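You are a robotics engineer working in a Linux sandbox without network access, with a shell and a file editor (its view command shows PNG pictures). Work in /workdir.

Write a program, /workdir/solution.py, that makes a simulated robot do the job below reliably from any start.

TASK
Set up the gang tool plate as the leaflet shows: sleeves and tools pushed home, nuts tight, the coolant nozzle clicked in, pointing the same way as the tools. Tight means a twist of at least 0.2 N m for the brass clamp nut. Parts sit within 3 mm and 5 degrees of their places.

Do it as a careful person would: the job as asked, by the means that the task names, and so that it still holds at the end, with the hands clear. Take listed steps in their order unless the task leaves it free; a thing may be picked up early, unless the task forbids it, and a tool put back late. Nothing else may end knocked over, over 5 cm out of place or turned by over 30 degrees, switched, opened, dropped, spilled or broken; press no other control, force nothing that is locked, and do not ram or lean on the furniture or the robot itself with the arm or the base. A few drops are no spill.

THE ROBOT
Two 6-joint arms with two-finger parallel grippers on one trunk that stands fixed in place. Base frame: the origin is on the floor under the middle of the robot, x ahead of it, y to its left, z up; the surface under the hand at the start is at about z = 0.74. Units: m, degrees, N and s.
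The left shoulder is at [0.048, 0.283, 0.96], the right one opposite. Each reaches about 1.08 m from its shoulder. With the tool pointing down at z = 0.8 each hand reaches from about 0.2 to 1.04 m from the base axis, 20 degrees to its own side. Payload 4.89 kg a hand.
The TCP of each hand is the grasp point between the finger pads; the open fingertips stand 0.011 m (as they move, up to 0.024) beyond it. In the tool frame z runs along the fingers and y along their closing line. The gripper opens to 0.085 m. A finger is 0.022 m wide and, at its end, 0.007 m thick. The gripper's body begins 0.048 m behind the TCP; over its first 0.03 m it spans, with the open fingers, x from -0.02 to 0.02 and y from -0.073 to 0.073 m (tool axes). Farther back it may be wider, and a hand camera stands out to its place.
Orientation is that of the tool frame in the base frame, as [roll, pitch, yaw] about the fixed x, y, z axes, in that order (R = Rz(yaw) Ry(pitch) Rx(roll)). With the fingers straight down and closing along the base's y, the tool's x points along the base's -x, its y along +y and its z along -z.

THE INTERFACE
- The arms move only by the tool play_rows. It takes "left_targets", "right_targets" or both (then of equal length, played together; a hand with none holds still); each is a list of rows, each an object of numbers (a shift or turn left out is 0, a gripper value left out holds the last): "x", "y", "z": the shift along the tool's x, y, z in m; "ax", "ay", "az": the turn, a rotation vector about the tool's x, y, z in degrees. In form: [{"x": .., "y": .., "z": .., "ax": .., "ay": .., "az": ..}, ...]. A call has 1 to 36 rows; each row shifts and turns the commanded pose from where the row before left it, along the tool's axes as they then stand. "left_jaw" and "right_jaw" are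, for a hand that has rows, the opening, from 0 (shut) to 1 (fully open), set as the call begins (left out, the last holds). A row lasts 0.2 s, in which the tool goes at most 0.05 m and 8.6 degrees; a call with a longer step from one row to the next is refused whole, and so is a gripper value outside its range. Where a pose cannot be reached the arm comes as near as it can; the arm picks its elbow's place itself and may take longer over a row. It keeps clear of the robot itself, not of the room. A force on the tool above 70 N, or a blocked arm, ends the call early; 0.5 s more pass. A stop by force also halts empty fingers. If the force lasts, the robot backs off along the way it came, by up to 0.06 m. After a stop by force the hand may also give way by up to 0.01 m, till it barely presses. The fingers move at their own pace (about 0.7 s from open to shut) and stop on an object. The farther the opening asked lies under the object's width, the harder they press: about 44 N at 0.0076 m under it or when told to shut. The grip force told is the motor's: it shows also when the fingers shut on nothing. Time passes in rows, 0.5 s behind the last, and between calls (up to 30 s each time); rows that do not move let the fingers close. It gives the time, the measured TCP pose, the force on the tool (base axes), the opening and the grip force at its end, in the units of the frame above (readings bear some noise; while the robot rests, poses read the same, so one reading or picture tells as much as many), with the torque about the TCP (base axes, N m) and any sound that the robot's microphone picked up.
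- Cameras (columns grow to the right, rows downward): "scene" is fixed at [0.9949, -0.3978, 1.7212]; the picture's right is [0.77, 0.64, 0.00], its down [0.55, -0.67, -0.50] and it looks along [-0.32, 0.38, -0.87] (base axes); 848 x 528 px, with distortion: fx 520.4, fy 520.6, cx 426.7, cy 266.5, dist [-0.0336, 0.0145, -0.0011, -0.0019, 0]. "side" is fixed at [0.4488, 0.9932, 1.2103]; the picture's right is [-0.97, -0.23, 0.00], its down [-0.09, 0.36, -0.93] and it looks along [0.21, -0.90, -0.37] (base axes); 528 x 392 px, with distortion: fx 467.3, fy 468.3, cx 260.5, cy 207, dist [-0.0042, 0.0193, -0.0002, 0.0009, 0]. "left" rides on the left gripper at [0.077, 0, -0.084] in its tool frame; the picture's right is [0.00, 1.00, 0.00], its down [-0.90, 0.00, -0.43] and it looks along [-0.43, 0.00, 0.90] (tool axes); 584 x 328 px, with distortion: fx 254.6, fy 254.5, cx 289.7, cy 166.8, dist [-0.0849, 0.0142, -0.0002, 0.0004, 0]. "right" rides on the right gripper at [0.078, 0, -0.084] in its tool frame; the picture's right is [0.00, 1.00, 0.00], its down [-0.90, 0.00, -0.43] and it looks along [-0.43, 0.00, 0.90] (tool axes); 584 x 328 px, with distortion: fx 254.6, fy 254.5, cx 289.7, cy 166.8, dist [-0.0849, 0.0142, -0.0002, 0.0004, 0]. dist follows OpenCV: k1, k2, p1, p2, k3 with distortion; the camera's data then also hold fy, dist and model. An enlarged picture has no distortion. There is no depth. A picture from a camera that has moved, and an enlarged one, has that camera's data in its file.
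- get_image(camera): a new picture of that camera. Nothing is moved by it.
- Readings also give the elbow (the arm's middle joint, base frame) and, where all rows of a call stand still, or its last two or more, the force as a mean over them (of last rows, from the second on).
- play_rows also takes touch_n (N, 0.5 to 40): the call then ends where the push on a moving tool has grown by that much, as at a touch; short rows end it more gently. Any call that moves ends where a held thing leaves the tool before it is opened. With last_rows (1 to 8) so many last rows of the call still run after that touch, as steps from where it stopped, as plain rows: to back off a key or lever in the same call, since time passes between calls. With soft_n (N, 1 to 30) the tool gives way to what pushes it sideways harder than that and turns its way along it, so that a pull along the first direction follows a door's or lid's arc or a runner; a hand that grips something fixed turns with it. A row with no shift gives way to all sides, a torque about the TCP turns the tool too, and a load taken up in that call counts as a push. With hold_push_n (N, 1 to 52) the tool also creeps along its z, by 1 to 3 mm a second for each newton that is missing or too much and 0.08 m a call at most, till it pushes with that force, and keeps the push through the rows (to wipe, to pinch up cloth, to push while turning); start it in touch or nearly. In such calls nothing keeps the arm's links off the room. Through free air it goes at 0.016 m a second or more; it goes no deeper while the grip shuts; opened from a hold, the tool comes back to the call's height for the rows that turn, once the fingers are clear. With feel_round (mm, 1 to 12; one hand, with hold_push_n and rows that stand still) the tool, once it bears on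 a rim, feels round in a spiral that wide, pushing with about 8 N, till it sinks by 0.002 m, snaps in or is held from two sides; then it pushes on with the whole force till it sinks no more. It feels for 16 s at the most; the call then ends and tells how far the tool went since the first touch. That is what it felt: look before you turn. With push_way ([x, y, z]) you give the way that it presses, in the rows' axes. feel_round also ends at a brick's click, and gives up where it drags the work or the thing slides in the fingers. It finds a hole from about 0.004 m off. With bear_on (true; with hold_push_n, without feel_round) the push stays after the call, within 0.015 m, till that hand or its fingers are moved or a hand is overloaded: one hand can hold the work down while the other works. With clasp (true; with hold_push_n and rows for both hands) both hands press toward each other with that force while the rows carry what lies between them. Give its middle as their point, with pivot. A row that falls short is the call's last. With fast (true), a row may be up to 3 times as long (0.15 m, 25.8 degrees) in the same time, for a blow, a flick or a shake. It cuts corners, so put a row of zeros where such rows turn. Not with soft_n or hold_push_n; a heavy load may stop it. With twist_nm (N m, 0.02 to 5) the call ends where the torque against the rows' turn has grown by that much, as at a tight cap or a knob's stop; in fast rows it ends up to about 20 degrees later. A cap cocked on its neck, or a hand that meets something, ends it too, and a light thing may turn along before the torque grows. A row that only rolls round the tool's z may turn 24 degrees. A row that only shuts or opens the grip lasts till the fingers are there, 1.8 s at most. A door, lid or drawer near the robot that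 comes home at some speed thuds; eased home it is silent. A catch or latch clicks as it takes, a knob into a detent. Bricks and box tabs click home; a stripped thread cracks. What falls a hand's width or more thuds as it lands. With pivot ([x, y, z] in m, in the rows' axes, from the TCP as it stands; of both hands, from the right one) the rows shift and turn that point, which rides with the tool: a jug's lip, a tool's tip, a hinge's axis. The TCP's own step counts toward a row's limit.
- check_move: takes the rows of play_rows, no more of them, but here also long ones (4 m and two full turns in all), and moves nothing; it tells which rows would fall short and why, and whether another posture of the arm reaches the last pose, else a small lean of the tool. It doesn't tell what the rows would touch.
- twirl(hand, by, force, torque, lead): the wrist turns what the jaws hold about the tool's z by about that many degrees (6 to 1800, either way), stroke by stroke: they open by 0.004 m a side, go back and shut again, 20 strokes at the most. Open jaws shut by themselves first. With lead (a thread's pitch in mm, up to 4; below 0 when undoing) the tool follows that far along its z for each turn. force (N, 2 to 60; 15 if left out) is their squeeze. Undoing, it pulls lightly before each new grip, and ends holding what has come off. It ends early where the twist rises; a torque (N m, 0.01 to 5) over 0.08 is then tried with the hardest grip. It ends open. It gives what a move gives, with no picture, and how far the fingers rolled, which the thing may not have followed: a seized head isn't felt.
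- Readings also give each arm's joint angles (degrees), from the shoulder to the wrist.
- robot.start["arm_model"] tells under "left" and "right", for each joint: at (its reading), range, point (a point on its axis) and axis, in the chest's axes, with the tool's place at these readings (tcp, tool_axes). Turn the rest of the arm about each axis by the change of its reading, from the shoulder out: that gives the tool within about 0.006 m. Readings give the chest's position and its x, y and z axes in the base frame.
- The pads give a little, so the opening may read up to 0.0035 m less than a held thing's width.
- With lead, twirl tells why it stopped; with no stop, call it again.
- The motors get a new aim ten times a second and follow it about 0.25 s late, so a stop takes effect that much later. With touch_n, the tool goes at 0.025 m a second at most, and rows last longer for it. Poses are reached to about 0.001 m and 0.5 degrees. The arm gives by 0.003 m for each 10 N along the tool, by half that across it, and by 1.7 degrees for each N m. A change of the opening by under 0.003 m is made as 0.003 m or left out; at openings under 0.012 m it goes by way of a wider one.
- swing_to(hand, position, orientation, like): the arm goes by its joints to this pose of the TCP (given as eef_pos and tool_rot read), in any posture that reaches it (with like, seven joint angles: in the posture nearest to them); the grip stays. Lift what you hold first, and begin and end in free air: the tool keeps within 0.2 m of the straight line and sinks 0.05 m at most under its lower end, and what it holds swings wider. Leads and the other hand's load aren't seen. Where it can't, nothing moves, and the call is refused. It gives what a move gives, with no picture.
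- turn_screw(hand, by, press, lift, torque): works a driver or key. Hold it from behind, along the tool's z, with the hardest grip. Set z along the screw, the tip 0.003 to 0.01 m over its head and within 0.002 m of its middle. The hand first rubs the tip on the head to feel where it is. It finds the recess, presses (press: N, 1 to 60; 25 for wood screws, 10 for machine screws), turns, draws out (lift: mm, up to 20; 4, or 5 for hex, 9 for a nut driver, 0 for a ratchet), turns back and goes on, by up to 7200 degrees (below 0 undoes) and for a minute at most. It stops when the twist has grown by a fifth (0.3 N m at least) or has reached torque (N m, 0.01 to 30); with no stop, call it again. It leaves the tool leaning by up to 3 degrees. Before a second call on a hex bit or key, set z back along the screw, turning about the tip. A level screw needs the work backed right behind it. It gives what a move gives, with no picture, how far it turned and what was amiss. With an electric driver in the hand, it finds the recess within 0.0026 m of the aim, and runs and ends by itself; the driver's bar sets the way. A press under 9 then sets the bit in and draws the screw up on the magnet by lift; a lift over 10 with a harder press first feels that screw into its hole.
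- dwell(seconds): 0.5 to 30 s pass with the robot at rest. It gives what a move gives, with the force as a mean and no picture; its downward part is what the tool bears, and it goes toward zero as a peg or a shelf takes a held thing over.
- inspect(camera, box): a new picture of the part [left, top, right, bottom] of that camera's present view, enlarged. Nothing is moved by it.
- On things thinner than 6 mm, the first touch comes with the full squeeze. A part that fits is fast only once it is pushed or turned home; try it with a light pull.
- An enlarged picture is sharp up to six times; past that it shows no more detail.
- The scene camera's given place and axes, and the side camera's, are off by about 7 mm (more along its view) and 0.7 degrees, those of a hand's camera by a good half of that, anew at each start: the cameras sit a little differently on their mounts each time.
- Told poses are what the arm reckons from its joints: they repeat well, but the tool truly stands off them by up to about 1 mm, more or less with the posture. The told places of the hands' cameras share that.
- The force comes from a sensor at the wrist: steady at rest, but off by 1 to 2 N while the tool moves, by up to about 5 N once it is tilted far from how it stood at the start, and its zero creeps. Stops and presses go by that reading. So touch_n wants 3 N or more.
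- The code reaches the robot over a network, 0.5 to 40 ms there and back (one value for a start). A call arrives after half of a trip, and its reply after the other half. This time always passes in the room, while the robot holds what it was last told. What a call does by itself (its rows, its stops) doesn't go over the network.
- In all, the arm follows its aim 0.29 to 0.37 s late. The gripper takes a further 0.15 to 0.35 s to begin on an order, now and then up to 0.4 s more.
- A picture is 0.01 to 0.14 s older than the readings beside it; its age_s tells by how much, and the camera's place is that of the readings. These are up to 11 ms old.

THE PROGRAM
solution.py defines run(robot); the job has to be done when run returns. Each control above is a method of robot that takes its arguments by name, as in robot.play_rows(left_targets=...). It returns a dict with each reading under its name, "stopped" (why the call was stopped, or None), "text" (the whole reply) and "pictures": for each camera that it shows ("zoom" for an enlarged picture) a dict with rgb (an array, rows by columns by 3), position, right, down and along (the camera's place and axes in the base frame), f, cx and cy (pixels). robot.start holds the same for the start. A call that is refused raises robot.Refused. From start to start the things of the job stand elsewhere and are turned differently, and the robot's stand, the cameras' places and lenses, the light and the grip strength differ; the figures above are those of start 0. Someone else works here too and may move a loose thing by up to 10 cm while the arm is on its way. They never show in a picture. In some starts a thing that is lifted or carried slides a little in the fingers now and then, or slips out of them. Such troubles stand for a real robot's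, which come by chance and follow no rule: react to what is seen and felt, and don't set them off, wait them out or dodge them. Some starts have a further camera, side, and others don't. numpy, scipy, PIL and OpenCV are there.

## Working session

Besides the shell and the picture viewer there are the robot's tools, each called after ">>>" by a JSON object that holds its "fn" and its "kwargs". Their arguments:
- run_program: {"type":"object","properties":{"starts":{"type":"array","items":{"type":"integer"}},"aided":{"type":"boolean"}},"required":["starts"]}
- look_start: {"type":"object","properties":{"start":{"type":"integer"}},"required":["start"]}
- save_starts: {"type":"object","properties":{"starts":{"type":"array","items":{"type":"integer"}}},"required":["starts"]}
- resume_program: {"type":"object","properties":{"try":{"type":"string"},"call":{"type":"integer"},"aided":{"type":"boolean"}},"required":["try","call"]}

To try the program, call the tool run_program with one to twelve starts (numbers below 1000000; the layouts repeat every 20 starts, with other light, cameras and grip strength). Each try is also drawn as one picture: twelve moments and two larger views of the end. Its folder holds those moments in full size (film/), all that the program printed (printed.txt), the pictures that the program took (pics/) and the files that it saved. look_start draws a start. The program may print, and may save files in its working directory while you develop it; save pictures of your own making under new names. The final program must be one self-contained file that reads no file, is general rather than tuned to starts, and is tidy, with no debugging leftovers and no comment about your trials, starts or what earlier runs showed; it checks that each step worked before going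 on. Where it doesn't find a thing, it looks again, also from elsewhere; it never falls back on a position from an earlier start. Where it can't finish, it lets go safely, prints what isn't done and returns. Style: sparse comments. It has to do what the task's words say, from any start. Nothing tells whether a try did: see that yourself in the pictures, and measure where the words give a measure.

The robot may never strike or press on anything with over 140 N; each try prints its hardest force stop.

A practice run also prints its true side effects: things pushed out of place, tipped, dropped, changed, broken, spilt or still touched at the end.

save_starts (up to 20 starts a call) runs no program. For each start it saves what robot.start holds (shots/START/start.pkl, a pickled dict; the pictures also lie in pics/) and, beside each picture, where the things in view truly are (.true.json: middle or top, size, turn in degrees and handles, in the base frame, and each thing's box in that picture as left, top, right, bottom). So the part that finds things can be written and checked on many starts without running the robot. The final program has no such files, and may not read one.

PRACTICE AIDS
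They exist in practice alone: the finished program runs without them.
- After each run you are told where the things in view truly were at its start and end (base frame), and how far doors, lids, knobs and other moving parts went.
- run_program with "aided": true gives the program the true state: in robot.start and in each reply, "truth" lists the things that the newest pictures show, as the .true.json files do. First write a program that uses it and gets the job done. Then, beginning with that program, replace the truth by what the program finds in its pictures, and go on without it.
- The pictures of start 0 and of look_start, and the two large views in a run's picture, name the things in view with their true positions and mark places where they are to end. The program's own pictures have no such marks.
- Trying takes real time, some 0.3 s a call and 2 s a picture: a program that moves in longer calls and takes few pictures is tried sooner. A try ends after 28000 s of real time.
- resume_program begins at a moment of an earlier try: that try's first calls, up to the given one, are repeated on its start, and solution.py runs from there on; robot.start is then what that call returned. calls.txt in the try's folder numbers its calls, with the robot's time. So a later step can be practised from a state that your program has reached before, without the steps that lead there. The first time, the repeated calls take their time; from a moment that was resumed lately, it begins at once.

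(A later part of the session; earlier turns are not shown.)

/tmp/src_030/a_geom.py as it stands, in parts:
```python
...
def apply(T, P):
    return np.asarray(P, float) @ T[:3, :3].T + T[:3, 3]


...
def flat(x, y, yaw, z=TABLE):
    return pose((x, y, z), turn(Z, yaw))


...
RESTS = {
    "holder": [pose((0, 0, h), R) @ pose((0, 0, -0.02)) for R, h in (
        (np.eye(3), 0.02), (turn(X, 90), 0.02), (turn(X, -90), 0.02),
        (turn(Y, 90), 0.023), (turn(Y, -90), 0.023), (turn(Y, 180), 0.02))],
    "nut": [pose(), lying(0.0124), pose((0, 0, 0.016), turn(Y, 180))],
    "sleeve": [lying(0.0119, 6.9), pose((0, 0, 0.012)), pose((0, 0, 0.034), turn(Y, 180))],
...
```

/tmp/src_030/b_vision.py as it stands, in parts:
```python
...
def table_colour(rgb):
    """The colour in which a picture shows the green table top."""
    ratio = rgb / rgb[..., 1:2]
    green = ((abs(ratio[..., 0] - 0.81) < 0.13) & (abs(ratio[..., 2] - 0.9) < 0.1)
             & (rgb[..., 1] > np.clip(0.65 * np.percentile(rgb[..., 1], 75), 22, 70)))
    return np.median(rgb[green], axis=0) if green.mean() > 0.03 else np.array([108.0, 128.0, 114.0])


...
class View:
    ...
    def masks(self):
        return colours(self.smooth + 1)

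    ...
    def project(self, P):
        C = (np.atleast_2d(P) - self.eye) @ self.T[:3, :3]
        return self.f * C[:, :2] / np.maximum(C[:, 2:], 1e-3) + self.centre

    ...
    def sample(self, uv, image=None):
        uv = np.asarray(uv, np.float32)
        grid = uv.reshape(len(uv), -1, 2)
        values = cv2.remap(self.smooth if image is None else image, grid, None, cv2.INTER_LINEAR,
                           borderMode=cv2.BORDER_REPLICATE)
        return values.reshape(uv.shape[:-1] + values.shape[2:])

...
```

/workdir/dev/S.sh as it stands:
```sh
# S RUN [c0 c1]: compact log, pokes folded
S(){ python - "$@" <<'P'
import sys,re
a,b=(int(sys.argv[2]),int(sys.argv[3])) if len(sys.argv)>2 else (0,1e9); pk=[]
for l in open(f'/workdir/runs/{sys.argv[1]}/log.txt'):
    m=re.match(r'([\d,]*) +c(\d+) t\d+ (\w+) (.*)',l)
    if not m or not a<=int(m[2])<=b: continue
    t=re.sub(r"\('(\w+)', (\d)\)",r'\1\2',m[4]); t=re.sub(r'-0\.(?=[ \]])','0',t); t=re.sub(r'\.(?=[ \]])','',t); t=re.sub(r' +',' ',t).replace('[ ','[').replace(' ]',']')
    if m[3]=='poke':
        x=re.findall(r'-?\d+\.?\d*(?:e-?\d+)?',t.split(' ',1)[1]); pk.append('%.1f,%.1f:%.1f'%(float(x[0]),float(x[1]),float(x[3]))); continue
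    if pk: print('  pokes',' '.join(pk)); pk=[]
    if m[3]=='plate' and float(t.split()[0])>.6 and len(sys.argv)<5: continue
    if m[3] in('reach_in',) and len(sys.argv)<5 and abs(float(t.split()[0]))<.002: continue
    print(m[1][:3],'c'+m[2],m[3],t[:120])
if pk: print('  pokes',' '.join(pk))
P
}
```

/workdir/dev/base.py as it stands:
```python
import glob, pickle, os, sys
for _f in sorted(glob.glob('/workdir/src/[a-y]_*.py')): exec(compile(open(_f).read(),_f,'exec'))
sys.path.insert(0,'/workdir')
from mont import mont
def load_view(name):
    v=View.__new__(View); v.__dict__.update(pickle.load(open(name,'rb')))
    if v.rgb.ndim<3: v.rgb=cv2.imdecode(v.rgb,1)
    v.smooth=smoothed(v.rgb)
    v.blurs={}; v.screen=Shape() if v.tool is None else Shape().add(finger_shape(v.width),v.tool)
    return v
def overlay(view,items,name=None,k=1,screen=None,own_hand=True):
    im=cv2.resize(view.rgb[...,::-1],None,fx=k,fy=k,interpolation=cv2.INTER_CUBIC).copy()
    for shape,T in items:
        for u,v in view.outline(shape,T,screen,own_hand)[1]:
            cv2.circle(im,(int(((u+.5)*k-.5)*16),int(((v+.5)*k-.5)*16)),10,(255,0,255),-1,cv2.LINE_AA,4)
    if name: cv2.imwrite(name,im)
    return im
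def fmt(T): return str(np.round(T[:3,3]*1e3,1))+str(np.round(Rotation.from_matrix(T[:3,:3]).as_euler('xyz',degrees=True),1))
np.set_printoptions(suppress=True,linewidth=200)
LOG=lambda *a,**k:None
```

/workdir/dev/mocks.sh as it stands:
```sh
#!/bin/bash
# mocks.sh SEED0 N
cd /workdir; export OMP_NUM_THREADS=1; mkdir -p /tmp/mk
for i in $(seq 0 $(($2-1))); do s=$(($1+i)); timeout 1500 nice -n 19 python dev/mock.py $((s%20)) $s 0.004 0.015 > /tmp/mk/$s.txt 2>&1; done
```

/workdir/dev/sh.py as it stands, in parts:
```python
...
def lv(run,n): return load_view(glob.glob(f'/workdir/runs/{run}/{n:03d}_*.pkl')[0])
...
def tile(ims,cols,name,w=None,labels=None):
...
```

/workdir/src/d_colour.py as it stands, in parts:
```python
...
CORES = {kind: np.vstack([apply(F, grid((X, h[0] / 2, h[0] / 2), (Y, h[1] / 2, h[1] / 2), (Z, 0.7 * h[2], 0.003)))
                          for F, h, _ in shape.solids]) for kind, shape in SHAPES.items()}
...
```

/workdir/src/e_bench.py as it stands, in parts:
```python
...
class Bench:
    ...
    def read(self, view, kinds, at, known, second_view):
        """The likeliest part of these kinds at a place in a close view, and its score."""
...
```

>>> {"fn": "run_program", "kwargs": {"starts": [100,101,102,104,105,107,111,113,114,115,118,119]}}

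```text
start 100: the program ran to its end; ended at 1963 s after 776 calls; force stops 0; side effects: none; picture: runs/030_start100/film.png
truly, at the start (base frame, m): gang tool plate middle [0.76, 0.013, 0.775], turned 70.0 degrees; split tool holder middle [0.776, 0.276, 0.76], turned 31.0 degrees; bronze reducing sleeve middle [0.75, -0.215, 0.77], turned -91.0 degrees; red bar stop middle [0.62, -0.326, 0.77], turned -91.0 degrees; split tool holder middle [0.523, 0.173, 0.76], turned -91.0 degrees; bronze reducing sleeve middle [0.749, -0.271, 0.77], turned -91.0 degrees; yellow center drill middle [0.622, -0.214, 0.77], turned -91.0 degrees; split tool holder middle [0.501, 0.364, 0.76], turned 135.0 degrees; bronze reducing sleeve middle [0.749, -0.327, 0.77], turned -91.0 degrees; blue twist drill middle [0.61, -0.382, 0.77], turned -91.0 degrees; split tool holder middle [0.89, 0.494, 0.76], turned 122.0 degrees; bronze reducing sleeve middle [0.748, -0.383, 0.77], turned -91.0 degrees; green countersink middle [0.621, -0.27, 0.77], turned -91.0 degrees; brass clamp nut middle [0.621, -0.148, 0.748], turned -86.0 degrees; brass clamp nut middle [0.891, 0.427, 0.748], turned 61.0 degrees; brass clamp nut middle [0.683, 0.274, 0.748], turned -33.0 degrees
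truly, at the end (base frame, m): gang tool plate middle [0.76, 0.013, 0.775], turned 70.0 degrees; split tool holder middle [0.719, -0.097, 0.776], turned 69.0 degrees; bronze reducing sleeve middle [0.726, -0.107, 0.778], turned 69.0 degrees; red bar stop middle [0.755, -0.118, 0.777], turned 69.0 degrees; split tool holder middle [0.742, -0.035, 0.776], turned 69.0 degrees; bronze reducing sleeve middle [0.748, -0.045, 0.778], turned 69.0 degrees; yellow center drill middle [0.776, -0.055, 0.777], turned 69.0 degrees; split tool holder middle [0.764, 0.027, 0.776], turned 69.0 degrees; bronze reducing sleeve middle [0.77, 0.017, 0.778], turned 69.0 degrees; blue twist drill middle [0.808, 0.003, 0.777], turned 69.0 degrees; split tool holder middle [0.787, 0.09, 0.776], turned 69.0 degrees; bronze reducing sleeve middle [0.793, 0.08, 0.778], turned 69.0 degrees; green countersink middle [0.822, 0.068, 0.777], turned 69.0 degrees; brass clamp nut middle [0.756, -0.024, 0.804], turned -97.0 degrees; brass clamp nut middle [0.8, 0.1, 0.804], turned 2.0 degrees; brass clamp nut middle [0.778, 0.038, 0.804], turned -76.0 degrees
The gang tool plate is set up.
calls 776 t 1963.4 real 4184 fail {'stage': 0.5, 'noz0': 0.9}

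start 101: the program ran to its end; ended at 2000 s after 809 calls; force stops 0; side effects: none; picture: runs/030_start101/film.png
truly, at the start (base frame, m): gang tool plate middle [0.788, -0.054, 0.775], turned -167.0 degrees; split tool holder middle [0.83, 0.319, 0.76], turned 155.0 degrees; bronze reducing sleeve middle [0.867, -0.158, 0.77], turned -76.0 degrees; red bar stop middle [0.77, -0.298, 0.77], turned -76.0 degrees; split tool holder middle [0.775, 0.516, 0.76], turned 100.0 degrees; bronze reducing sleeve middle [0.881, -0.213, 0.77], turned -76.0 degrees; yellow center drill middle [0.744, -0.189, 0.77], turned -76.0 degrees; split tool holder middle [0.894, 0.09, 0.76], turned 63.0 degrees; bronze reducing sleeve middle [0.895, -0.267, 0.77], turned -76.0 degrees; blue twist drill middle [0.775, -0.355, 0.77], turned -76.0 degrees; split tool holder middle [0.753, 0.197, 0.76], turned 20.0 degrees; bronze reducing sleeve middle [0.908, -0.321, 0.77], turned -76.0 degrees; green countersink middle [0.756, -0.244, 0.77], turned -76.0 degrees; brass clamp nut middle [0.573, 0.458, 0.748], turned -30.0 degrees; brass clamp nut middle [0.62, 0.255, 0.748], turned -131.0 degrees; brass clamp nut middle [0.566, 0.089, 0.748], turned -94.0 degrees
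truly, at the end (base frame, m): gang tool plate middle [0.735, -0.049, 0.775], turned -152.0 degrees; split tool holder middle [0.781, -0.025, 0.776], turned -153.0 degrees; bronze reducing sleeve middle [0.841, 0.017, 0.778], turned -152.0 degrees; red bar stop middle [0.826, 0.045, 0.777], turned -153.0 degrees; split tool holder middle [0.664, -0.087, 0.776], turned -153.0 degrees; bronze reducing sleeve middle [0.783, -0.014, 0.778], turned -153.0 degrees; yellow center drill middle [0.769, 0.013, 0.777], turned -154.0 degrees; split tool holder middle [0.722, -0.056, 0.776], turned -152.0 degrees; bronze reducing sleeve middle [0.724, -0.045, 0.778], turned -152.0 degrees; blue twist drill middle [0.705, -0.009, 0.777], turned -152.0 degrees; split tool holder middle [0.839, 0.006, 0.776], turned -153.0 degrees; bronze reducing sleeve middle [0.666, -0.076, 0.778], turned -153.0 degrees; green countersink middle [0.652, -0.048, 0.777], turned -152.0 degrees; brass clamp nut middle [0.705, -0.055, 0.804], turned -98.0 degrees; brass clamp nut middle [0.822, 0.007, 0.804], turned -179.0 degrees; brass clamp nut middle [0.647, -0.086, 0.804], turned -131.0 degrees
The gang tool plate is set up.
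calls 809 t 1999.6 real 4177 fail {'hol0': 0.3, 'stage': 0.5, 'nut0': 0.3, 'nut1': 0.3, 'noz0': 0.3}

start 102: the program ran to its end; ended at 1793 s after 735 calls; force stops 0; side effects: none; picture: runs/030_start102/film.png
truly, at the start (base frame, m): gang tool plate middle [0.605, 0.028, 0.775], turned 172.0 degrees; split tool holder middle [0.773, 0.201, 0.76], turned -57.0 degrees; bronze reducing sleeve middle [0.735, -0.136, 0.77], turned -89.0 degrees; red bar stop middle [0.607, -0.249, 0.77], turned -89.0 degrees; split tool holder middle [0.689, 0.249, 0.76], turned -44.0 degrees; bronze reducing sleeve middle [0.736, -0.192, 0.77], turned -89.0 degrees; yellow center drill middle [0.607, -0.137, 0.77], turned -89.0 degrees; split tool holder middle [0.651, 0.361, 0.76], turned 54.0 degrees; bronze reducing sleeve middle [0.736, -0.248, 0.77], turned -89.0 degrees; blue twist drill middle [0.599, -0.305, 0.77], turned -89.0 degrees; split tool holder middle [0.561, 0.513, 0.76], turned -161.0 degrees; bronze reducing sleeve middle [0.737, -0.304, 0.77], turned -89.0 degrees; green countersink middle [0.607, -0.193, 0.77], turned -89.0 degrees; brass clamp nut middle [0.589, 0.245, 0.748], turned 109.0 degrees; brass clamp nut middle [0.58, 0.391, 0.748], turned 66.0 degrees; brass clamp nut middle [0.419, 0.409, 0.748], turned -70.0 degrees
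truly, at the end (base frame, m): gang tool plate middle [0.605, 0.028, 0.775], turned 172.0 degrees; split tool holder middle [0.656, 0.021, 0.776], turned 172.0 degrees; bronze reducing sleeve middle [0.729, 0.02, 0.778], turned 172.0 degrees; red bar stop middle [0.734, 0.051, 0.777], turned 172.0 degrees; split tool holder middle [0.721, 0.012, 0.776], turned 172.0 degrees; bronze reducing sleeve middle [0.664, 0.029, 0.778], turned 172.0 degrees; yellow center drill middle [0.668, 0.059, 0.777], turned 171.0 degrees; split tool holder middle [0.525, 0.038, 0.776], turned 171.0 degrees; bronze reducing sleeve middle [0.599, 0.038, 0.778], turned 172.0 degrees; blue twist drill middle [0.605, 0.078, 0.776], turned 171.0 degrees; split tool holder middle [0.59, 0.03, 0.776], turned 171.0 degrees; bronze reducing sleeve middle [0.533, 0.047, 0.778], turned 171.0 degrees; green countersink middle [0.538, 0.077, 0.777], turned 171.0 degrees; brass clamp nut middle [0.643, 0.032, 0.804], turned 69.0 degrees; brass clamp nut middle [0.577, 0.041, 0.804], turned 10.0 degrees; brass clamp nut middle [0.512, 0.05, 0.804], turned -125.0 degrees
The gang tool plate is set up.
calls 735 t 1793.0 real 3917 fail {'hol0': 0.3, 'stage': 0.5}

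start 104: the program ran to its end; ended at 2033 s after 837 calls; force stops 0; side effects: none; picture: runs/030_start104/film.png
truly, at the start (base frame, m): gang tool plate middle [0.657, -0.008, 0.775], turned -175.0 degrees; split tool holder middle [0.432, 0.377, 0.76], turned 167.0 degrees; bronze reducing sleeve middle [0.821, -0.107, 0.77], turned -83.0 degrees; red bar stop middle [0.707, -0.234, 0.77], turned -83.0 degrees; split tool holder middle [0.772, 0.155, 0.76], turned -129.0 degrees; bronze reducing sleeve middle [0.828, -0.163, 0.77], turned -83.0 degrees; yellow center drill middle [0.695, -0.122, 0.77], turned -83.0 degrees; split tool holder middle [0.642, 0.146, 0.76], turned -123.0 degrees; bronze reducing sleeve middle [0.835, -0.218, 0.77], turned -83.0 degrees; blue twist drill middle [0.704, -0.29, 0.77], turned -83.0 degrees; split tool holder middle [0.673, 0.385, 0.76], turned -3.0 degrees; bronze reducing sleeve middle [0.841, -0.274, 0.77], turned -83.0 degrees; green countersink middle [0.7, -0.178, 0.77], turned -83.0 degrees; brass clamp nut middle [0.532, 0.285, 0.748], turned 30.0 degrees; brass clamp nut middle [0.814, 0.093, 0.748], turned 11.0 degrees; brass clamp nut middle [0.746, 0.314, 0.748], turned -97.0 degrees
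truly, at the end (base frame, m): gang tool plate middle [0.657, -0.008, 0.775], turned -175.0 degrees; split tool holder middle [0.642, -0.01, 0.776], turned -176.0 degrees; bronze reducing sleeve middle [0.78, 0.012, 0.778], turned -176.0 degrees; red bar stop middle [0.778, 0.043, 0.777], turned -176.0 degrees; split tool holder middle [0.708, -0.004, 0.776], turned -176.0 degrees; bronze reducing sleeve middle [0.714, 0.006, 0.778], turned -176.0 degrees; yellow center drill middle [0.712, 0.036, 0.777], turned -176.0 degrees; split tool holder middle [0.774, 0.002, 0.776], turned -176.0 degrees; bronze reducing sleeve middle [0.649, 0.0, 0.778], turned -176.0 degrees; blue twist drill middle [0.646, 0.041, 0.777], turned -175.0 degrees; split tool holder middle [0.577, -0.016, 0.776], turned -176.0 degrees; bronze reducing sleeve middle [0.583, -0.006, 0.778], turned -176.0 degrees; green countersink middle [0.581, 0.025, 0.777], turned -177.0 degrees; brass clamp nut middle [0.627, -0.001, 0.804], turned -19.0 degrees; brass clamp nut middle [0.759, 0.01, 0.804], turned -30.0 degrees; brass clamp nut middle [0.562, -0.007, 0.804], turned -142.0 degrees
The gang tool plate is set up.
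calls 837 t 2032.6 real 4320 fail {'hol3': 1.9, 'stage': 0.5}

start 105: the program ran to its end; ended at 1985 s after 777 calls; force stops 0; side effects: none; picture: runs/030_start105/film.png
truly, at the start (base frame, m): gang tool plate middle [0.684, -0.074, 0.775], turned 100.0 degrees; split tool holder middle [0.839, 0.281, 0.76], turned 109.0 degrees; bronze reducing sleeve middle [0.777, -0.338, 0.77], turned -91.0 degrees; red bar stop middle [0.646, -0.447, 0.77], turned -91.0 degrees; split tool holder middle [0.582, 0.31, 0.76], turned -10.0 degrees; bronze reducing sleeve middle [0.776, -0.394, 0.77], turned -91.0 degrees; yellow center drill middle [0.65, -0.335, 0.77], turned -91.0 degrees; split tool holder middle [0.512, 0.393, 0.76], turned 104.0 degrees; bronze reducing sleeve middle [0.775, -0.45, 0.77], turned -91.0 degrees; blue twist drill middle [0.636, -0.503, 0.77], turned -91.0 degrees; split tool holder middle [0.757, 0.131, 0.76], turned -103.0 degrees; bronze reducing sleeve middle [0.774, -0.506, 0.77], turned -91.0 degrees; green countersink middle [0.648, -0.391, 0.77], turned -91.0 degrees; brass clamp nut middle [0.548, -0.092, 0.748], turned -99.0 degrees; brass clamp nut middle [0.552, 0.139, 0.748], turned 138.0 degrees; brass clamp nut middle [0.852, 0.07, 0.748], turned 163.0 degrees
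truly, at the end (base frame, m): gang tool plate middle [0.685, -0.075, 0.775], turned 70.0 degrees; split tool holder middle [0.69, -0.061, 0.776], turned 69.0 degrees; bronze reducing sleeve middle [0.651, -0.195, 0.778], turned 69.0 degrees; red bar stop middle [0.68, -0.206, 0.777], turned 69.0 degrees; split tool holder middle [0.667, -0.123, 0.776], turned 69.0 degrees; bronze reducing sleeve middle [0.674, -0.133, 0.778], turned 69.0 degrees; yellow center drill middle [0.701, -0.144, 0.777], turned 68.0 degrees; split tool holder middle [0.712, 0.001, 0.776], turned 69.0 degrees; bronze reducing sleeve middle [0.696, -0.071, 0.778], turned 69.0 degrees; blue twist drill middle [0.733, -0.085, 0.777], turned 68.0 degrees; split tool holder middle [0.645, -0.185, 0.776], turned 69.0 degrees; bronze reducing sleeve middle [0.718, -0.009, 0.778], turned 69.0 degrees; green countersink middle [0.747, -0.02, 0.777], turned 69.0 degrees; brass clamp nut middle [0.659, -0.175, 0.804], turned -123.0 degrees; brass clamp nut middle [0.726, 0.011, 0.804], turned -163.0 degrees; brass clamp nut middle [0.703, -0.051, 0.804], turned 51.0 degrees
The gang tool plate is set up.
calls 777 t 1984.5 real 4251 fail {'hol0': 0.3, 'stage': 0.5, 'nut2': 1, 'nut3': 0.3}

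start 107: the program ran to its end; ended at 1890 s after 725 calls; force stops 0; side effects: none; picture: runs/030_start107/film.png
truly, at the start (base frame, m): gang tool plate middle [0.759, 0.03, 0.775], turned -95.0 degrees; split tool holder middle [0.658, 0.04, 0.76], turned 29.0 degrees; bronze reducing sleeve middle [0.656, -0.201, 0.77], turned -64.0 degrees; red bar stop middle [0.588, -0.358, 0.77], turned -64.0 degrees; split tool holder middle [0.66, 0.271, 0.76], turned -11.0 degrees; bronze reducing sleeve middle [0.681, -0.252, 0.77], turned -64.0 degrees; yellow center drill middle [0.541, -0.256, 0.77], turned -64.0 degrees; split tool holder middle [0.5, 0.057, 0.76], turned -124.0 degrees; bronze reducing sleeve middle [0.705, -0.302, 0.77], turned -64.0 degrees; blue twist drill middle [0.604, -0.413, 0.77], turned -64.0 degrees; split tool holder middle [0.584, 0.052, 0.76], turned 21.0 degrees; bronze reducing sleeve middle [0.729, -0.353, 0.77], turned -64.0 degrees; green countersink middle [0.565, -0.307, 0.77], turned -64.0 degrees; brass clamp nut middle [0.593, 0.322, 0.748], turned 107.0 degrees; brass clamp nut middle [0.679, 0.445, 0.748], turned -7.0 degrees; brass clamp nut middle [0.797, 0.503, 0.748], turned -141.0 degrees
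truly, at the end (base frame, m): gang tool plate middle [0.759, 0.03, 0.775], turned -95.0 degrees; split tool holder middle [0.771, 0.147, 0.776], turned -97.0 degrees; bronze reducing sleeve middle [0.762, 0.155, 0.778], turned -96.0 degrees; red bar stop middle [0.731, 0.159, 0.777], turned -96.0 degrees; split tool holder middle [0.752, -0.05, 0.776], turned -97.0 degrees; bronze reducing sleeve middle [0.756, 0.089, 0.778], turned -97.0 degrees; yellow center drill middle [0.726, 0.093, 0.777], turned -97.0 degrees; split tool holder middle [0.758, 0.016, 0.776], turned -97.0 degrees; bronze reducing sleeve middle [0.75, 0.024, 0.778], turned -97.0 degrees; blue twist drill middle [0.71, 0.029, 0.777], turned -97.0 degrees; split tool holder middle [0.764, 0.081, 0.776], turned -97.0 degrees; bronze reducing sleeve middle [0.743, -0.042, 0.778], turned -97.0 degrees; green countersink middle [0.713, -0.038, 0.777], turned -96.0 degrees; brass clamp nut middle [0.753, 0.068, 0.804], turned 64.0 degrees; brass clamp nut middle [0.747, 0.002, 0.804], turned -62.0 degrees; brass clamp nut middle [0.741, -0.063, 0.804], turned 161.0 degrees
The gang tool plate is set up.
calls 725 t 1890.1 real 4086 fail {'stage': 0.5, 'noz0': 0.3}

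start 111: the program ran to its end; ended at 1902 s after 747 calls; force stops 0; side effects: none; picture: runs/030_start111/film.png
truly, at the start (base frame, m): gang tool plate middle [0.632, 0.042, 0.775], turned -31.0 degrees; split tool holder middle [0.862, 0.242, 0.76], turned 96.0 degrees; bronze reducing sleeve middle [0.767, -0.232, 0.77], turned -115.0 degrees; red bar stop middle [0.603, -0.28, 0.77], turned -115.0 degrees; split tool holder middle [0.595, 0.2, 0.76], turned -30.0 degrees; bronze reducing sleeve middle [0.744, -0.283, 0.77], turned -115.0 degrees; yellow center drill middle [0.651, -0.179, 0.77], turned -115.0 degrees; split tool holder middle [0.554, 0.354, 0.76], turned 101.0 degrees; bronze reducing sleeve middle [0.721, -0.334, 0.77], turned -115.0 degrees; blue twist drill middle [0.572, -0.328, 0.77], turned -115.0 degrees; split tool holder middle [0.629, 0.308, 0.76], turned 160.0 degrees; bronze reducing sleeve middle [0.697, -0.385, 0.77], turned -115.0 degrees; green countersink middle [0.627, -0.23, 0.77], turned -115.0 degrees; brass clamp nut middle [0.849, -0.039, 0.748], turned -135.0 degrees; brass clamp nut middle [0.757, 0.255, 0.748], turned -95.0 degrees; brass clamp nut middle [0.84, 0.024, 0.748], turned -115.0 degrees
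truly, at the end (base frame, m): gang tool plate middle [0.636, 0.051, 0.775], turned -46.0 degrees; split tool holder middle [0.601, 0.088, 0.776], turned -47.0 degrees; bronze reducing sleeve middle [0.544, 0.135, 0.778], turned -47.0 degrees; red bar stop middle [0.521, 0.114, 0.777], turned -48.0 degrees; split tool holder middle [0.692, -0.007, 0.776], turned -47.0 degrees; bronze reducing sleeve middle [0.589, 0.087, 0.778], turned -47.0 degrees; yellow center drill middle [0.567, 0.067, 0.777], turned -47.0 degrees; split tool holder middle [0.647, 0.041, 0.776], turned -47.0 degrees; bronze reducing sleeve middle [0.635, 0.04, 0.778], turned -47.0 degrees; blue twist drill middle [0.605, 0.012, 0.777], turned -48.0 degrees; split tool holder middle [0.555, 0.136, 0.776], turned -47.0 degrees; bronze reducing sleeve middle [0.681, -0.008, 0.778], turned -47.0 degrees; green countersink middle [0.658, -0.029, 0.777], turned -47.0 degrees; brass clamp nut middle [0.604, 0.072, 0.804], turned -141.0 degrees; brass clamp nut middle [0.65, 0.024, 0.804], turned -134.0 degrees; brass clamp nut middle [0.558, 0.119, 0.804], turned -137.0 degrees
The gang tool plate is set up.
calls 747 t 1902.2 real 4026 fail {'hol0': 0.3, 'stage': 0.5, 'noz0': 0.3}

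start 113: the program ran to its end; ended at 2436 s after 1113 calls; force stops 0; side effects: none; picture: runs/030_start113/film.png
truly, at the start (base frame, m): gang tool plate middle [0.79, -0.024, 0.775], turned 178.0 degrees; split tool holder middle [0.888, 0.138, 0.76], turned -30.0 degrees; bronze reducing sleeve middle [0.824, -0.11, 0.77], turned -92.0 degrees; red bar stop middle [0.691, -0.217, 0.77], turned -92.0 degrees; split tool holder middle [0.707, 0.399, 0.76], turned 152.0 degrees; bronze reducing sleeve middle [0.822, -0.166, 0.77], turned -92.0 degrees; yellow center drill middle [0.697, -0.105, 0.77], turned -92.0 degrees; split tool holder middle [0.958, 0.36, 0.76], turned -18.0 degrees; bronze reducing sleeve middle [0.82, -0.222, 0.77], turned -92.0 degrees; blue twist drill middle [0.68, -0.273, 0.77], turned -92.0 degrees; split tool holder middle [0.758, 0.191, 0.76], turned -3.0 degrees; bronze reducing sleeve middle [0.818, -0.278, 0.77], turned -92.0 degrees; green countersink middle [0.694, -0.161, 0.77], turned -92.0 degrees; brass clamp nut middle [0.897, 0.237, 0.748], turned 146.0 degrees; brass clamp nut middle [0.712, 0.305, 0.748], turned 5.0 degrees; brass clamp nut middle [0.79, 0.078, 0.748], turned 44.0 degrees
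truly, at the end (base frame, m): gang tool plate middle [0.712, -0.001, 0.775], turned -167.0 degrees; split tool holder middle [0.697, -0.004, 0.776], turned -168.0 degrees; bronze reducing sleeve middle [0.831, 0.036, 0.778], turned -168.0 degrees; red bar stop middle [0.825, 0.066, 0.777], turned -169.0 degrees; split tool holder middle [0.826, 0.025, 0.776], turned -168.0 degrees; bronze reducing sleeve middle [0.767, 0.021, 0.778], turned -168.0 degrees; yellow center drill middle [0.761, 0.05, 0.777], turned -168.0 degrees; split tool holder middle [0.633, -0.019, 0.776], turned -167.0 degrees; bronze reducing sleeve middle [0.702, 0.007, 0.778], turned -168.0 degrees; blue twist drill middle [0.693, 0.046, 0.777], turned -168.0 degrees; split tool holder middle [0.762, 0.01, 0.776], turned -169.0 degrees; bronze reducing sleeve middle [0.637, -0.008, 0.778], turned -167.0 degrees; green countersink middle [0.631, 0.022, 0.777], turned -166.0 degrees; brass clamp nut middle [0.681, 0.002, 0.804], turned 107.0 degrees; brass clamp nut middle [0.746, 0.017, 0.804], turned -31.0 degrees; brass clamp nut middle [0.81, 0.031, 0.804], turned 67.0 degrees
The gang tool plate is set up.
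calls 1113 t 2436.5 real 4793 fail {'hol0': 2.3, 'sle0': 0.3, 'sle3': 1, 'stage': 0.5, 'nut3': 2.9, 'noz0': 0.3}

start 114: the program ran to its end; ended at 2011 s after 826 calls; force stops 0; side effects: none; picture: runs/030_start114/film.png
truly, at the start (base frame, m): gang tool plate middle [0.589, -0.136, 0.775], turned -4.0 degrees; split tool holder middle [0.828, 0.372, 0.76], turned 4.0 degrees; bronze reducing sleeve middle [0.72, -0.277, 0.77], turned -100.0 degrees; red bar stop middle [0.574, -0.366, 0.77], turned -100.0 degrees; split tool holder middle [0.606, 0.024, 0.76], turned -99.0 degrees; bronze reducing sleeve middle [0.71, -0.333, 0.77], turned -100.0 degrees; yellow center drill middle [0.594, -0.256, 0.77], turned -100.0 degrees; split tool holder middle [0.448, 0.096, 0.76], turned -32.0 degrees; bronze reducing sleeve middle [0.701, -0.388, 0.77], turned -100.0 degrees; blue twist drill middle [0.555, -0.42, 0.77], turned -100.0 degrees; split tool holder middle [0.737, 0.059, 0.76], turned 9.0 degrees; bronze reducing sleeve middle [0.691, -0.443, 0.77], turned -100.0 degrees; green countersink middle [0.584, -0.311, 0.77], turned -100.0 degrees; brass clamp nut middle [0.753, -0.069, 0.748], turned 14.0 degrees; brass clamp nut middle [0.825, 0.217, 0.748], turned 36.0 degrees; brass clamp nut middle [0.832, 0.076, 0.748], turned 53.0 degrees
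truly, at the end (base frame, m): gang tool plate middle [0.56, -0.099, 0.775], turned 26.0 degrees; split tool holder middle [0.632, -0.064, 0.776], turned 24.0 degrees; bronze reducing sleeve middle [0.451, -0.161, 0.778], turned 24.0 degrees; red bar stop middle [0.464, -0.19, 0.777], turned 24.0 degrees; split tool holder middle [0.573, -0.093, 0.776], turned 25.0 degrees; bronze reducing sleeve middle [0.511, -0.132, 0.778], turned 24.0 degrees; yellow center drill middle [0.523, -0.16, 0.777], turned 25.0 degrees; split tool holder middle [0.513, -0.121, 0.776], turned 24.0 degrees; bronze reducing sleeve middle [0.571, -0.104, 0.778], turned 25.0 degrees; blue twist drill middle [0.588, -0.141, 0.777], turned 25.0 degrees; split tool holder middle [0.454, -0.15, 0.776], turned 24.0 degrees; bronze reducing sleeve middle [0.63, -0.075, 0.778], turned 25.0 degrees; green countersink middle [0.642, -0.103, 0.777], turned 25.0 degrees; brass clamp nut middle [0.471, -0.152, 0.804], turned -8.0 degrees; brass clamp nut middle [0.649, -0.066, 0.804], turned -17.0 degrees; brass clamp nut middle [0.59, -0.095, 0.804], turned 14.0 degrees
The gang tool plate is set up.
calls 826 t 2010.9 real 4349 fail {'hol0': 0.3, 'stage': 0.5}

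start 115: the program ran to its end; ended at 1956 s after 784 calls; force stops 0; side effects: none; picture: runs/030_start115/film.png
truly, at the start (base frame, m): gang tool plate middle [0.895, 0.053, 0.775], turned -93.0 degrees; split tool holder middle [0.863, 0.327, 0.76], turned -148.0 degrees; bronze reducing sleeve middle [0.963, -0.227, 0.77], turned -92.0 degrees; red bar stop middle [0.831, -0.335, 0.77], turned -92.0 degrees; split tool holder middle [0.731, 0.159, 0.76], turned -69.0 degrees; bronze reducing sleeve middle [0.961, -0.283, 0.77], turned -92.0 degrees; yellow center drill middle [0.835, -0.223, 0.77], turned -92.0 degrees; split tool holder middle [0.517, 0.353, 0.76], turned 139.0 degrees; bronze reducing sleeve middle [0.96, -0.339, 0.77], turned -92.0 degrees; blue twist drill middle [0.82, -0.391, 0.77], turned -92.0 degrees; split tool holder middle [0.787, 0.234, 0.76], turned 152.0 degrees; bronze reducing sleeve middle [0.958, -0.395, 0.77], turned -92.0 degrees; green countersink middle [0.833, -0.279, 0.77], turned -92.0 degrees; brass clamp nut middle [0.808, 0.086, 0.748], turned -25.0 degrees; brass clamp nut middle [0.597, 0.332, 0.748], turned -153.0 degrees; brass clamp nut middle [0.676, 0.053, 0.748], turned -121.0 degrees
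truly, at the end (base frame, m): gang tool plate middle [0.786, 0.026, 0.775], turned -107.0 degrees; split tool holder middle [0.782, 0.012, 0.776], turned -108.0 degrees; bronze reducing sleeve middle [0.815, 0.148, 0.778], turned -109.0 degrees; red bar stop middle [0.786, 0.158, 0.777], turned -109.0 degrees; split tool holder middle [0.802, 0.075, 0.776], turned -109.0 degrees; bronze reducing sleeve middle [0.795, 0.085, 0.778], turned -108.0 degrees; yellow center drill middle [0.767, 0.094, 0.777], turned -109.0 degrees; split tool holder middle [0.763, -0.051, 0.776], turned -109.0 degrees; bronze reducing sleeve middle [0.775, 0.022, 0.778], turned -108.0 degrees; blue twist drill middle [0.737, 0.034, 0.777], turned -108.0 degrees; split tool holder middle [0.822, 0.138, 0.776], turned -109.0 degrees; bronze reducing sleeve middle [0.756, -0.041, 0.778], turned -109.0 degrees; green countersink middle [0.727, -0.031, 0.777], turned -109.0 degrees; brass clamp nut middle [0.789, 0.064, 0.804], turned -51.0 degrees; brass clamp nut middle [0.749, -0.062, 0.804], turned 153.0 degrees; brass clamp nut middle [0.808, 0.127, 0.804], turned -146.0 degrees
The gang tool plate is set up.
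calls 784 t 1956.2 real 4235 fail {'hol0': 0.6, 'stage': 0.5}

start 118: the program ran to its end; ended at 2126 s after 1365 calls; force stops 0; side effects: none; picture: runs/030_start118/film.png
truly, at the start (base frame, m): gang tool plate middle [0.77, 0.072, 0.775], turned -88.0 degrees; split tool holder middle [0.553, 0.187, 0.76], turned 61.0 degrees; bronze reducing sleeve middle [0.741, -0.164, 0.77], turned -100.0 degrees; red bar stop middle [0.595, -0.253, 0.77], turned -100.0 degrees; split tool holder middle [0.592, 0.329, 0.76], turned 123.0 degrees; bronze reducing sleeve middle [0.731, -0.219, 0.77], turned -100.0 degrees; yellow center drill middle [0.615, -0.143, 0.77], turned -100.0 degrees; split tool holder middle [0.644, 0.181, 0.76], turned -39.0 degrees; bronze reducing sleeve middle [0.722, -0.274, 0.77], turned -100.0 degrees; blue twist drill middle [0.577, -0.307, 0.77], turned -100.0 degrees; split tool holder middle [0.576, 0.486, 0.76], turned -107.0 degrees; bronze reducing sleeve middle [0.713, -0.33, 0.77], turned -100.0 degrees; green countersink middle [0.605, -0.198, 0.77], turned -100.0 degrees; brass clamp nut middle [0.71, 0.375, 0.748], turned -95.0 degrees; brass clamp nut middle [0.519, 0.407, 0.748], turned -137.0 degrees; brass clamp nut middle [0.798, 0.314, 0.748], turned 73.0 degrees
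truly, at the end (base frame, m): gang tool plate middle [0.771, 0.072, 0.775], turned -88.0 degrees; split tool holder middle [0.769, 0.124, 0.776], turned -90.0 degrees; bronze reducing sleeve middle [0.757, 0.196, 0.778], turned -89.0 degrees; red bar stop middle [0.595, -0.253, 0.77], turned -100.0 degrees; split tool holder middle [0.771, 0.058, 0.776], turned -89.0 degrees; bronze reducing sleeve middle [0.762, 0.064, 0.778], turned -89.0 degrees; yellow center drill middle [0.615, -0.143, 0.77], turned -100.0 degrees; split tool holder middle [0.767, 0.19, 0.776], turned -89.0 degrees; bronze reducing sleeve middle [0.76, 0.131, 0.778], turned -90.0 degrees; blue twist drill middle [0.577, -0.307, 0.77], turned -100.0 degrees; split tool holder middle [0.774, -0.008, 0.776], turned -88.0 degrees; bronze reducing sleeve middle [0.64, -0.427, 0.75], turned -92.0 degrees; green countersink middle [0.605, -0.198, 0.77], turned -100.0 degrees; brass clamp nut middle [0.71, 0.375, 0.748], turned -95.0 degrees; brass clamp nut middle [0.519, 0.407, 0.748], turned -137.0 degrees; brass clamp nut middle [0.798, 0.314, 0.748], turned 73.0 degrees
Not done: sleeve 4, red 1, yellow 2, blue 3, green 4, nut 1, nut 2, nut 3, nut 4, nozzle 1
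calls 1365 t 2126.3 real 3304 fail {'sle1': 1, 'sle2': 1.6, 'sle3': 9.6}

start 119: the program ran to its end; ended at 2137 s after 875 calls; force stops 0; side effects: none; picture: runs/030_start119/film.png
truly, at the start (base frame, m): gang tool plate middle [0.811, -0.063, 0.775], turned -93.0 degrees; split tool holder middle [0.627, -0.076, 0.76], turned 11.0 degrees; bronze reducing sleeve middle [0.774, -0.287, 0.77], turned -66.0 degrees; red bar stop middle [0.703, -0.442, 0.77], turned -66.0 degrees; split tool holder middle [0.861, 0.18, 0.76], turned 155.0 degrees; bronze reducing sleeve middle [0.797, -0.338, 0.77], turned -66.0 degrees; yellow center drill middle [0.658, -0.34, 0.77], turned -66.0 degrees; split tool holder middle [0.995, 0.219, 0.76], turned 25.0 degrees; bronze reducing sleeve middle [0.82, -0.389, 0.77], turned -66.0 degrees; blue twist drill middle [0.718, -0.497, 0.77], turned -66.0 degrees; split tool holder middle [0.51, 0.215, 0.76], turned -169.0 degrees; bronze reducing sleeve middle [0.843, -0.44, 0.77], turned -66.0 degrees; green countersink middle [0.68, -0.391, 0.77], turned -66.0 degrees; brass clamp nut middle [0.733, -0.127, 0.748], turned 50.0 degrees; brass clamp nut middle [0.722, -0.02, 0.748], turned 129.0 degrees; brass clamp nut middle [0.775, 0.231, 0.748], turned 174.0 degrees
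truly, at the end (base frame, m): gang tool plate middle [0.811, -0.063, 0.775], turned -93.0 degrees; split tool holder middle [0.818, 0.054, 0.776], turned -95.0 degrees; bronze reducing sleeve middle [0.809, 0.062, 0.778], turned -94.0 degrees; red bar stop middle [0.778, 0.064, 0.777], turned -94.0 degrees; split tool holder middle [0.814, -0.012, 0.776], turned -94.0 degrees; bronze reducing sleeve middle [0.805, -0.005, 0.778], turned -94.0 degrees; yellow center drill middle [0.775, -0.002, 0.777], turned -94.0 degrees; split tool holder middle [0.811, -0.078, 0.776], turned -94.0 degrees; bronze reducing sleeve middle [0.802, -0.07, 0.778], turned -94.0 degrees; blue twist drill middle [0.762, -0.067, 0.777], turned -95.0 degrees; split tool holder middle [0.807, -0.144, 0.776], turned -94.0 degrees; bronze reducing sleeve middle [0.798, -0.136, 0.778], turned -95.0 degrees; green countersink middle [0.768, -0.134, 0.777], turned -94.0 degrees; brass clamp nut middle [0.807, 0.04, 0.804], turned 40.0 degrees; brass clamp nut middle [0.804, -0.026, 0.804], turned 99.0 degrees; brass clamp nut middle [0.797, -0.158, 0.804], turned 122.0 degrees
The gang tool plate is set up.
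calls 875 t 2137.0 real 4307 fail {'hol2': 1, 'hol3': 0.9, 'stage': 0.5, 'nut3': 0.3, 'noz0': 0.3}
```

```bash
cd /workdir; diff -rq src /tmp/src_030; . dev/S.sh; S 030_start118 | grep -E " (trouble|moved|recovery|gone|survey|detour|pick) " | sed -n 7,50p | cut -c1-150; echo; for f in /tmp/mk/*.txt; do tail -n 3 $f | tr '\n' ' ' | sed 's/The gang tool plate is set up./OK/; s/calls.*fail//' | cut -c1-200; echo; done; pgrep -af mock
```

```text
 c265 pick sleeve1 left 0.571
 c290 trouble sleeve1 the sleeve has slipped out of the fingers
067 c322 survey {} [768.3 73.3 740][0 0 -87.9] [858.1 -12.8 740][0 0 -7.5] [873.8 -724.5 740][0 0 -1.3]
 c325 pick sleeve1 right 0.641
 c458 pick sleeve2 right 0.55
 c482 trouble sleeve2 the sleeve has slipped out of the fingers
095 c511 survey {'sleeve': 1} [770.4 71.9 740][0 0 -87.8] [859.6 -12.9 740][0 0 -6.3] [874 -724.6 740][0 0 -1.3]
107 c541 survey {'sleeve': 1} [770.4 71.3 740][0 0 -88] [863.5 1.7 740][0 0 -9.4] [879.2 -734.7 740][0 0 -3.6]
 c543 detour sleeve left [663.3 20 779.5][-179.1 45.4 150.6] [594.6 25 762.8][180 -52.1 -180]
 c566 moved sleeve2 something has been laid somewhere else
 c569 pick sleeve2 left 0.816
 c576 moved sleeve2 the sleeve lies differently
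 c578 pick sleeve2 right 1.37
141 c636 survey {'sleeve': 1} [767.2 73.6 740][0 0 -87.9] [857.5 -12.8 740][0 0 -7.6] [879.2 -726.4 740][0 0 -3.4]
153 c666 survey {'sleeve': 1} [767 73.5 740][0 0 -87.9] [857.8 -10 740][0 0 -8.6] [1140 142.2 740][0 0 -1.3]
 c666 trouble sleeve3 the sleeve or the plate is not to be seen
167 c692 survey {'sleeve': 1} [766.8 73.2 740][0 0 -87.8] [859.6 -12.2 740][0 0 -6.5] [879.7 -723.1 740][0 0 -3.2]
179 c723 survey {'sleeve': 1} [770.3 71.7 740][0 0 -88] [863.9 1.3 740][0 0 -9.5] [1139.3 136.9 740][0 0 -1.4]
195 c751 survey {'sleeve': 1} [767.1 73.2 740][0 0 -87.9] [857.6 -12 740][0 0 -7.8] [873.7 -724.2 740][0 0 -1.3]
207 c781 survey {'sleeve': 1} [766.9 73.1 740][0 0 -87.9] [857.2 -2.4 740][0 0 -8.2] [877.7 -759.9 740][0 0 -3.6]
 c781 trouble sleeve3 the sleeve or the plate is not to be seen
221 c807 survey {'sleeve': 1} [771.2 71.9 740][0 0 -87.9] [857.4 -12.6 740][0 0 -7.8] [871.1 -847.6 740][0 0 -1.3]
233 c837 survey {'sleeve': 1} [770.1 71.3 740][0 0 -88] [863.9 1.3 740][0 0 -9.3] [878.9 -737.3 740][0 0 -3.4]
249 c865 survey {'sleeve': 1} [767.7 73.5 740][0 0 -87.6] [857.8 -12.5 740][0 0 -7.6] [874 -724.3 740][0 0 -1.4]
261 c895 survey {'sleeve': 1} [770 71.6 740][0 0 -88] [864 1.7 740][0 0 -9.5] [1128.9 -182.3 740][0 0 -1.9]
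 c895 trouble sleeve3 the sleeve or the plate is not to be seen
277 c924 survey {'sleeve': 1} [770.7 71.8 740][0 0 -87.9] [858 -12.4 740][0 0 -7.6] [873.8 -724.5 740][0 0 -1.4]
289 c954 survey {'sleeve': 1} [766.4 72.9 740][0 0 -87.9] [859.4 -3.2 740][0 0 -6.1] [1127.4 -196.7 740][0 0 -1.6]
 c954 trouble sleeve3 the sleeve or the plate is not to be seen
305 c983 survey {'sleeve': 1} [767.1 73.3 740][0 0 -87.7] [859 -9.2 740][0 0 -6.8] [879 -725.8 740][0 0 -3]
317 c1013 survey {'sleeve': 1} [766.7 73.1 740][0 0 -87.4] [858.6 -3.1 740][0 0 -6.3] [879 -734.9 740][0 0 -3.1]
 c1013 trouble sleeve3 the sleeve or the plate is not to be seen
332 c1040 survey {} [767.2 73.2 740][0 0 -88.1] [857.8 -12.1 740][0 0 -7.7] [872.3 -846.2 740][0 0 -3.7]
 c1042 detour sleeve right [706.8 -424.7 769.2][-180 -15 -179.2] [660.9 -425 769.1][-180 -15.3 180]
 c1064 moved sleeve3 something has been laid somewhere else
 c1066 pick sleeve3 right 2.64
 c1072 moved sleeve3 the sleeve isn't where it was
355 c1102 survey {'sleeve': 1} [766.8 73.5 740][0 0 -87.6] [857.8 -13 740][0 0 -7.5] [874.1 -724.4 740][0 0 -1.3]
367 c1132 survey {'sleeve': 1} [766.4 73.5 740][0 0 -88.1] [864 1.8 740][0 0 -9.6] [1127.6 -201.7 740][0 0 -1.6]
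 c1132 trouble sleeve3 the sleeve or the plate is not to be seen
383 c1160 survey {'sleeve': 1} [767.2 73.2 740][0 0 -87.5] [857.5 -12.3 740][0 0 -7.6] [879.2 -734.8 740][0 0 -3.1]
395 c1190 survey {'sleeve': 1} [766.9 73.2 740][0 0 -87.7] [863.7 0.7 740][0 0 -9.2] [1128.7 -182.4 740][0 0 -1.9]
 c1190 trouble sleeve3 the sleeve or the plate is not to be seen
411 c1219 survey {'sleeve': 1} [770.6 71.7 740][0 0 -87.8] [857.6 -13.3 740][0 0 -7.5] [872.1 -845.4 740][0 0 -3.4]

tail: cannot open '/tmp/mk/*.txt' for reading: No such file or directory
```

```bash
cd /workdir && . dev/S.sh; S 030_start118 458 545 | cut -c1-150; S 030_start118 1014 1075 | cut -c1-150; cat dev/u6.py; ls /tmp/mk dev/mocks.sh
```

```text
091 c458 measure sleeve1 0.849 0.993 [-0.1 0.2 -0.4][0.4 0.3 0]
 c458 pick sleeve2 right 0.55
092 c460 identify ['sleeve'] [0.708 -0.329 0.77] sleeve[701.1 -328.3 769.8][-178.4 89.6 172.1]C 0.801
093 c464 near sleeve 0.868 [0.3 1 0.1][0.1 0.5 0]
 c471 closed sleeve 0.0232 [0 0 0.1][0 0 0]
094 c475 held sleeve 0.893 [-0.2 0.2 0.1][0 0.1 0.3]
 c480 closed sleeve 0.0232 [-0.5 0 0][0 0 0]
 c482 trouble sleeve2 the sleeve has slipped out of the fingers
095 c511 survey {'sleeve': 1} [770.4 71.9 740][0 0 -87.8] [859.6 -12.9 740][0 0 -6.3] [874 -724.6 740][0 0 -1.3]
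107 c541 survey {'sleeve': 1} [770.4 71.3 740][0 0 -88] [863.5 1.7 740][0 0 -9.4] [879.2 -734.7 740][0 0 -3.6]
122 c543 measure sleeve2 0.44 0 [0 0.2 -7][0 -0.3 0]
 c543 detour sleeve left [663.3 20 779.5][-179.1 45.4 150.6] [594.6 25 762.8][180 -52.1 -180]
331 c1027 identify ['sleeve'] [0.687 -0.426 0.755] sleeve[696.4 -424.8 751.9][179.9 82.8 0.8]0.74 0.856
332 c1040 survey {} [767.2 73.2 740][0 0 -88.1] [857.8 -12.1 740][0 0 -7.7] [872.3 -846.2 740][0 0 -3.7]
345 c1042 measure sleeve3 0.462 0 [0 0 -7.5][0 -0.3 0]
 c1042 detour sleeve right [706.8 -424.7 769.2][-180 -15 -179.2] [660.9 -425 769.1][-180 -15.3 180]
346 c1044 identify ['sleeve'] [0.69 -0.425 0.751] sleeve[695.8 -424.6 750.8][180 82.4 0.6]0.74 0.871
347 c1048 near sleeve 0.938 [0.1 0.9 0.4][0 0.3 0.2]
 c1055 closed sleeve 0.0232 [-0.4 0 -0.8][0 0 0]
348 c1059 held sleeve 0.917 [-0.3 0.3 -0.3][0 0.1 0.1]
 c1064 moved sleeve3 something has been laid somewhere else
350 c1066 measure sleeve3 0.445 0 [0 -0.1 -7.2][-0.1 -0.3 0]
 c1066 pick sleeve3 right 2.64
351 c1070 glance 28.6
352 c1071 identify ['sleeve'] [0.645 -0.425 0.751] sleeve[650.7 -426 751][179.7 82.9 -0.4]0.74 0.409
 c1072 moved sleeve3 the sleeve isn't where it was
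354 c1075 measure sleeve3 0.176 0 [0 0.4 -0.8][0.2 0 0]
exec(open('/workdir/dev/sh.py').read())
ims=[];lab=[]
for spec in sys.argv[2].split(','):
    st,n=map(int,spec.split(':')); v=lv(f'{sys.argv[1]}_start{st}',n); a=v.extra['args']; sc=v.extra['scene']
    b=Bench(); b.plate=sc['plate']; b.mounted=sc['mounted']; items=[]; screen=None
    if 'T' in v.extra:
        if isinstance(a[0],tuple): items=[(SHAPES[a[0][0]],v.extra['T'])]; screen=Shape().add(b.assembly(a[0]),b.plate,edges=False)
        elif isinstance(a[0],str): items=[(SHAPES[a[0]],v.extra['T'])]
        else: items=[(b.assembly(),v.extra['T'])]
    elif len(a)>2 and a[2]: items=[(SHAPES[a[2][0]],a[2][1])]
    ims.append(overlay(v,items,screen=screen)); lab.append(spec)
tile(ims,int(sys.argv[3]) if len(sys.argv)>3 else 3,'v/a.png',labels=lab,w=int(sys.argv[4]) if len(sys.argv)>4 else 1400)
dev/mocks.shls: cannot access '/tmp/mk': No such file or directory
```

```bash
cd /workdir && export OMP_NUM_THREADS=1; cat > /tmp/t118.py <<'E'
exec(open('/workdir/dev/sh.py').read())
ims=[];lab=[]
for n in (147,148,331,352):
    v=lv('030_start118',n)
    m=np.zeros(v.rgb.shape,np.uint8); m[v.masks['wood']]=(0,128,255); m[v.masks['gold']]=(0,255,255); m[v.masks['bronze']]=(0,0,255); m[v.masks['table']]=(0,128,0)
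    ims+=[np.ascontiguousarray(v.rgb[...,::-1]),m]; lab+=[n,'']
    T=flat(.6964,-.4248,0.8)@RESTS['sleeve'][0] if n<340 else flat(.6507,-.426,0)@RESTS['sleeve'][0]
    H=cv2.cvtColor(((v.smooth+1)*(np.array([0.84,1,0.89])/table_colour(v.smooth+1))).astype(np.float32),cv2.COLOR_RGB2HSV)
    P=v.project(apply(T,CORES['sleeve'])); print(n,np.percentile(v.sample(P,H),(20,50,80),axis=0).T.round(2).tolist(),P.mean(0).round(),table_colour(v.smooth+1), np.percentile(H[v.masks['wood']],(5,50,95),axis=0).T.round(2).tolist())
tile(ims,4,'/workdir/v/a.png',labels=lab,w=1600)
E
python /tmp/t118.py
```

```text
147 [[47.4, 74.04, 133.6], [0.14, 0.29, 0.43], [0.86, 0.97, 1.01]] [335. 282.] [231.48694 250.73138 205.98738] [[32.53, 37.9, 46.84], [0.3, 0.37, 0.53], [0.4, 0.81, 0.93]]
148 [[59.56, 98.86, 134.68], [0.13, 0.14, 0.31], [0.81, 0.92, 0.99]] [337. 145.] [219.11609 237.01118 194.22124] [[32.4, 37.27, 46.76], [0.31, 0.38, 0.54], [0.59, 0.92, 0.98]]
331 [[30.91, 60.47, 135.85], [0.16, 0.28, 0.65], [0.8, 0.91, 1.37]] [165. 219.] [154.43474 165.05359 134.41518] [[33.13, 36.69, 37.88], [0.41, 0.45, 0.55], [0.74, 1.15, 1.32]]
352 [[31.47, 38.18, 135.85], [0.16, 0.56, 0.62], [0.61, 0.82, 0.94]] [308. 208.] [228.40646 244.04407 201.55669] [[29.94, 39.5, 46.22], [0.38, 0.5, 0.6], [0.46, 0.62, 0.94]]
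```

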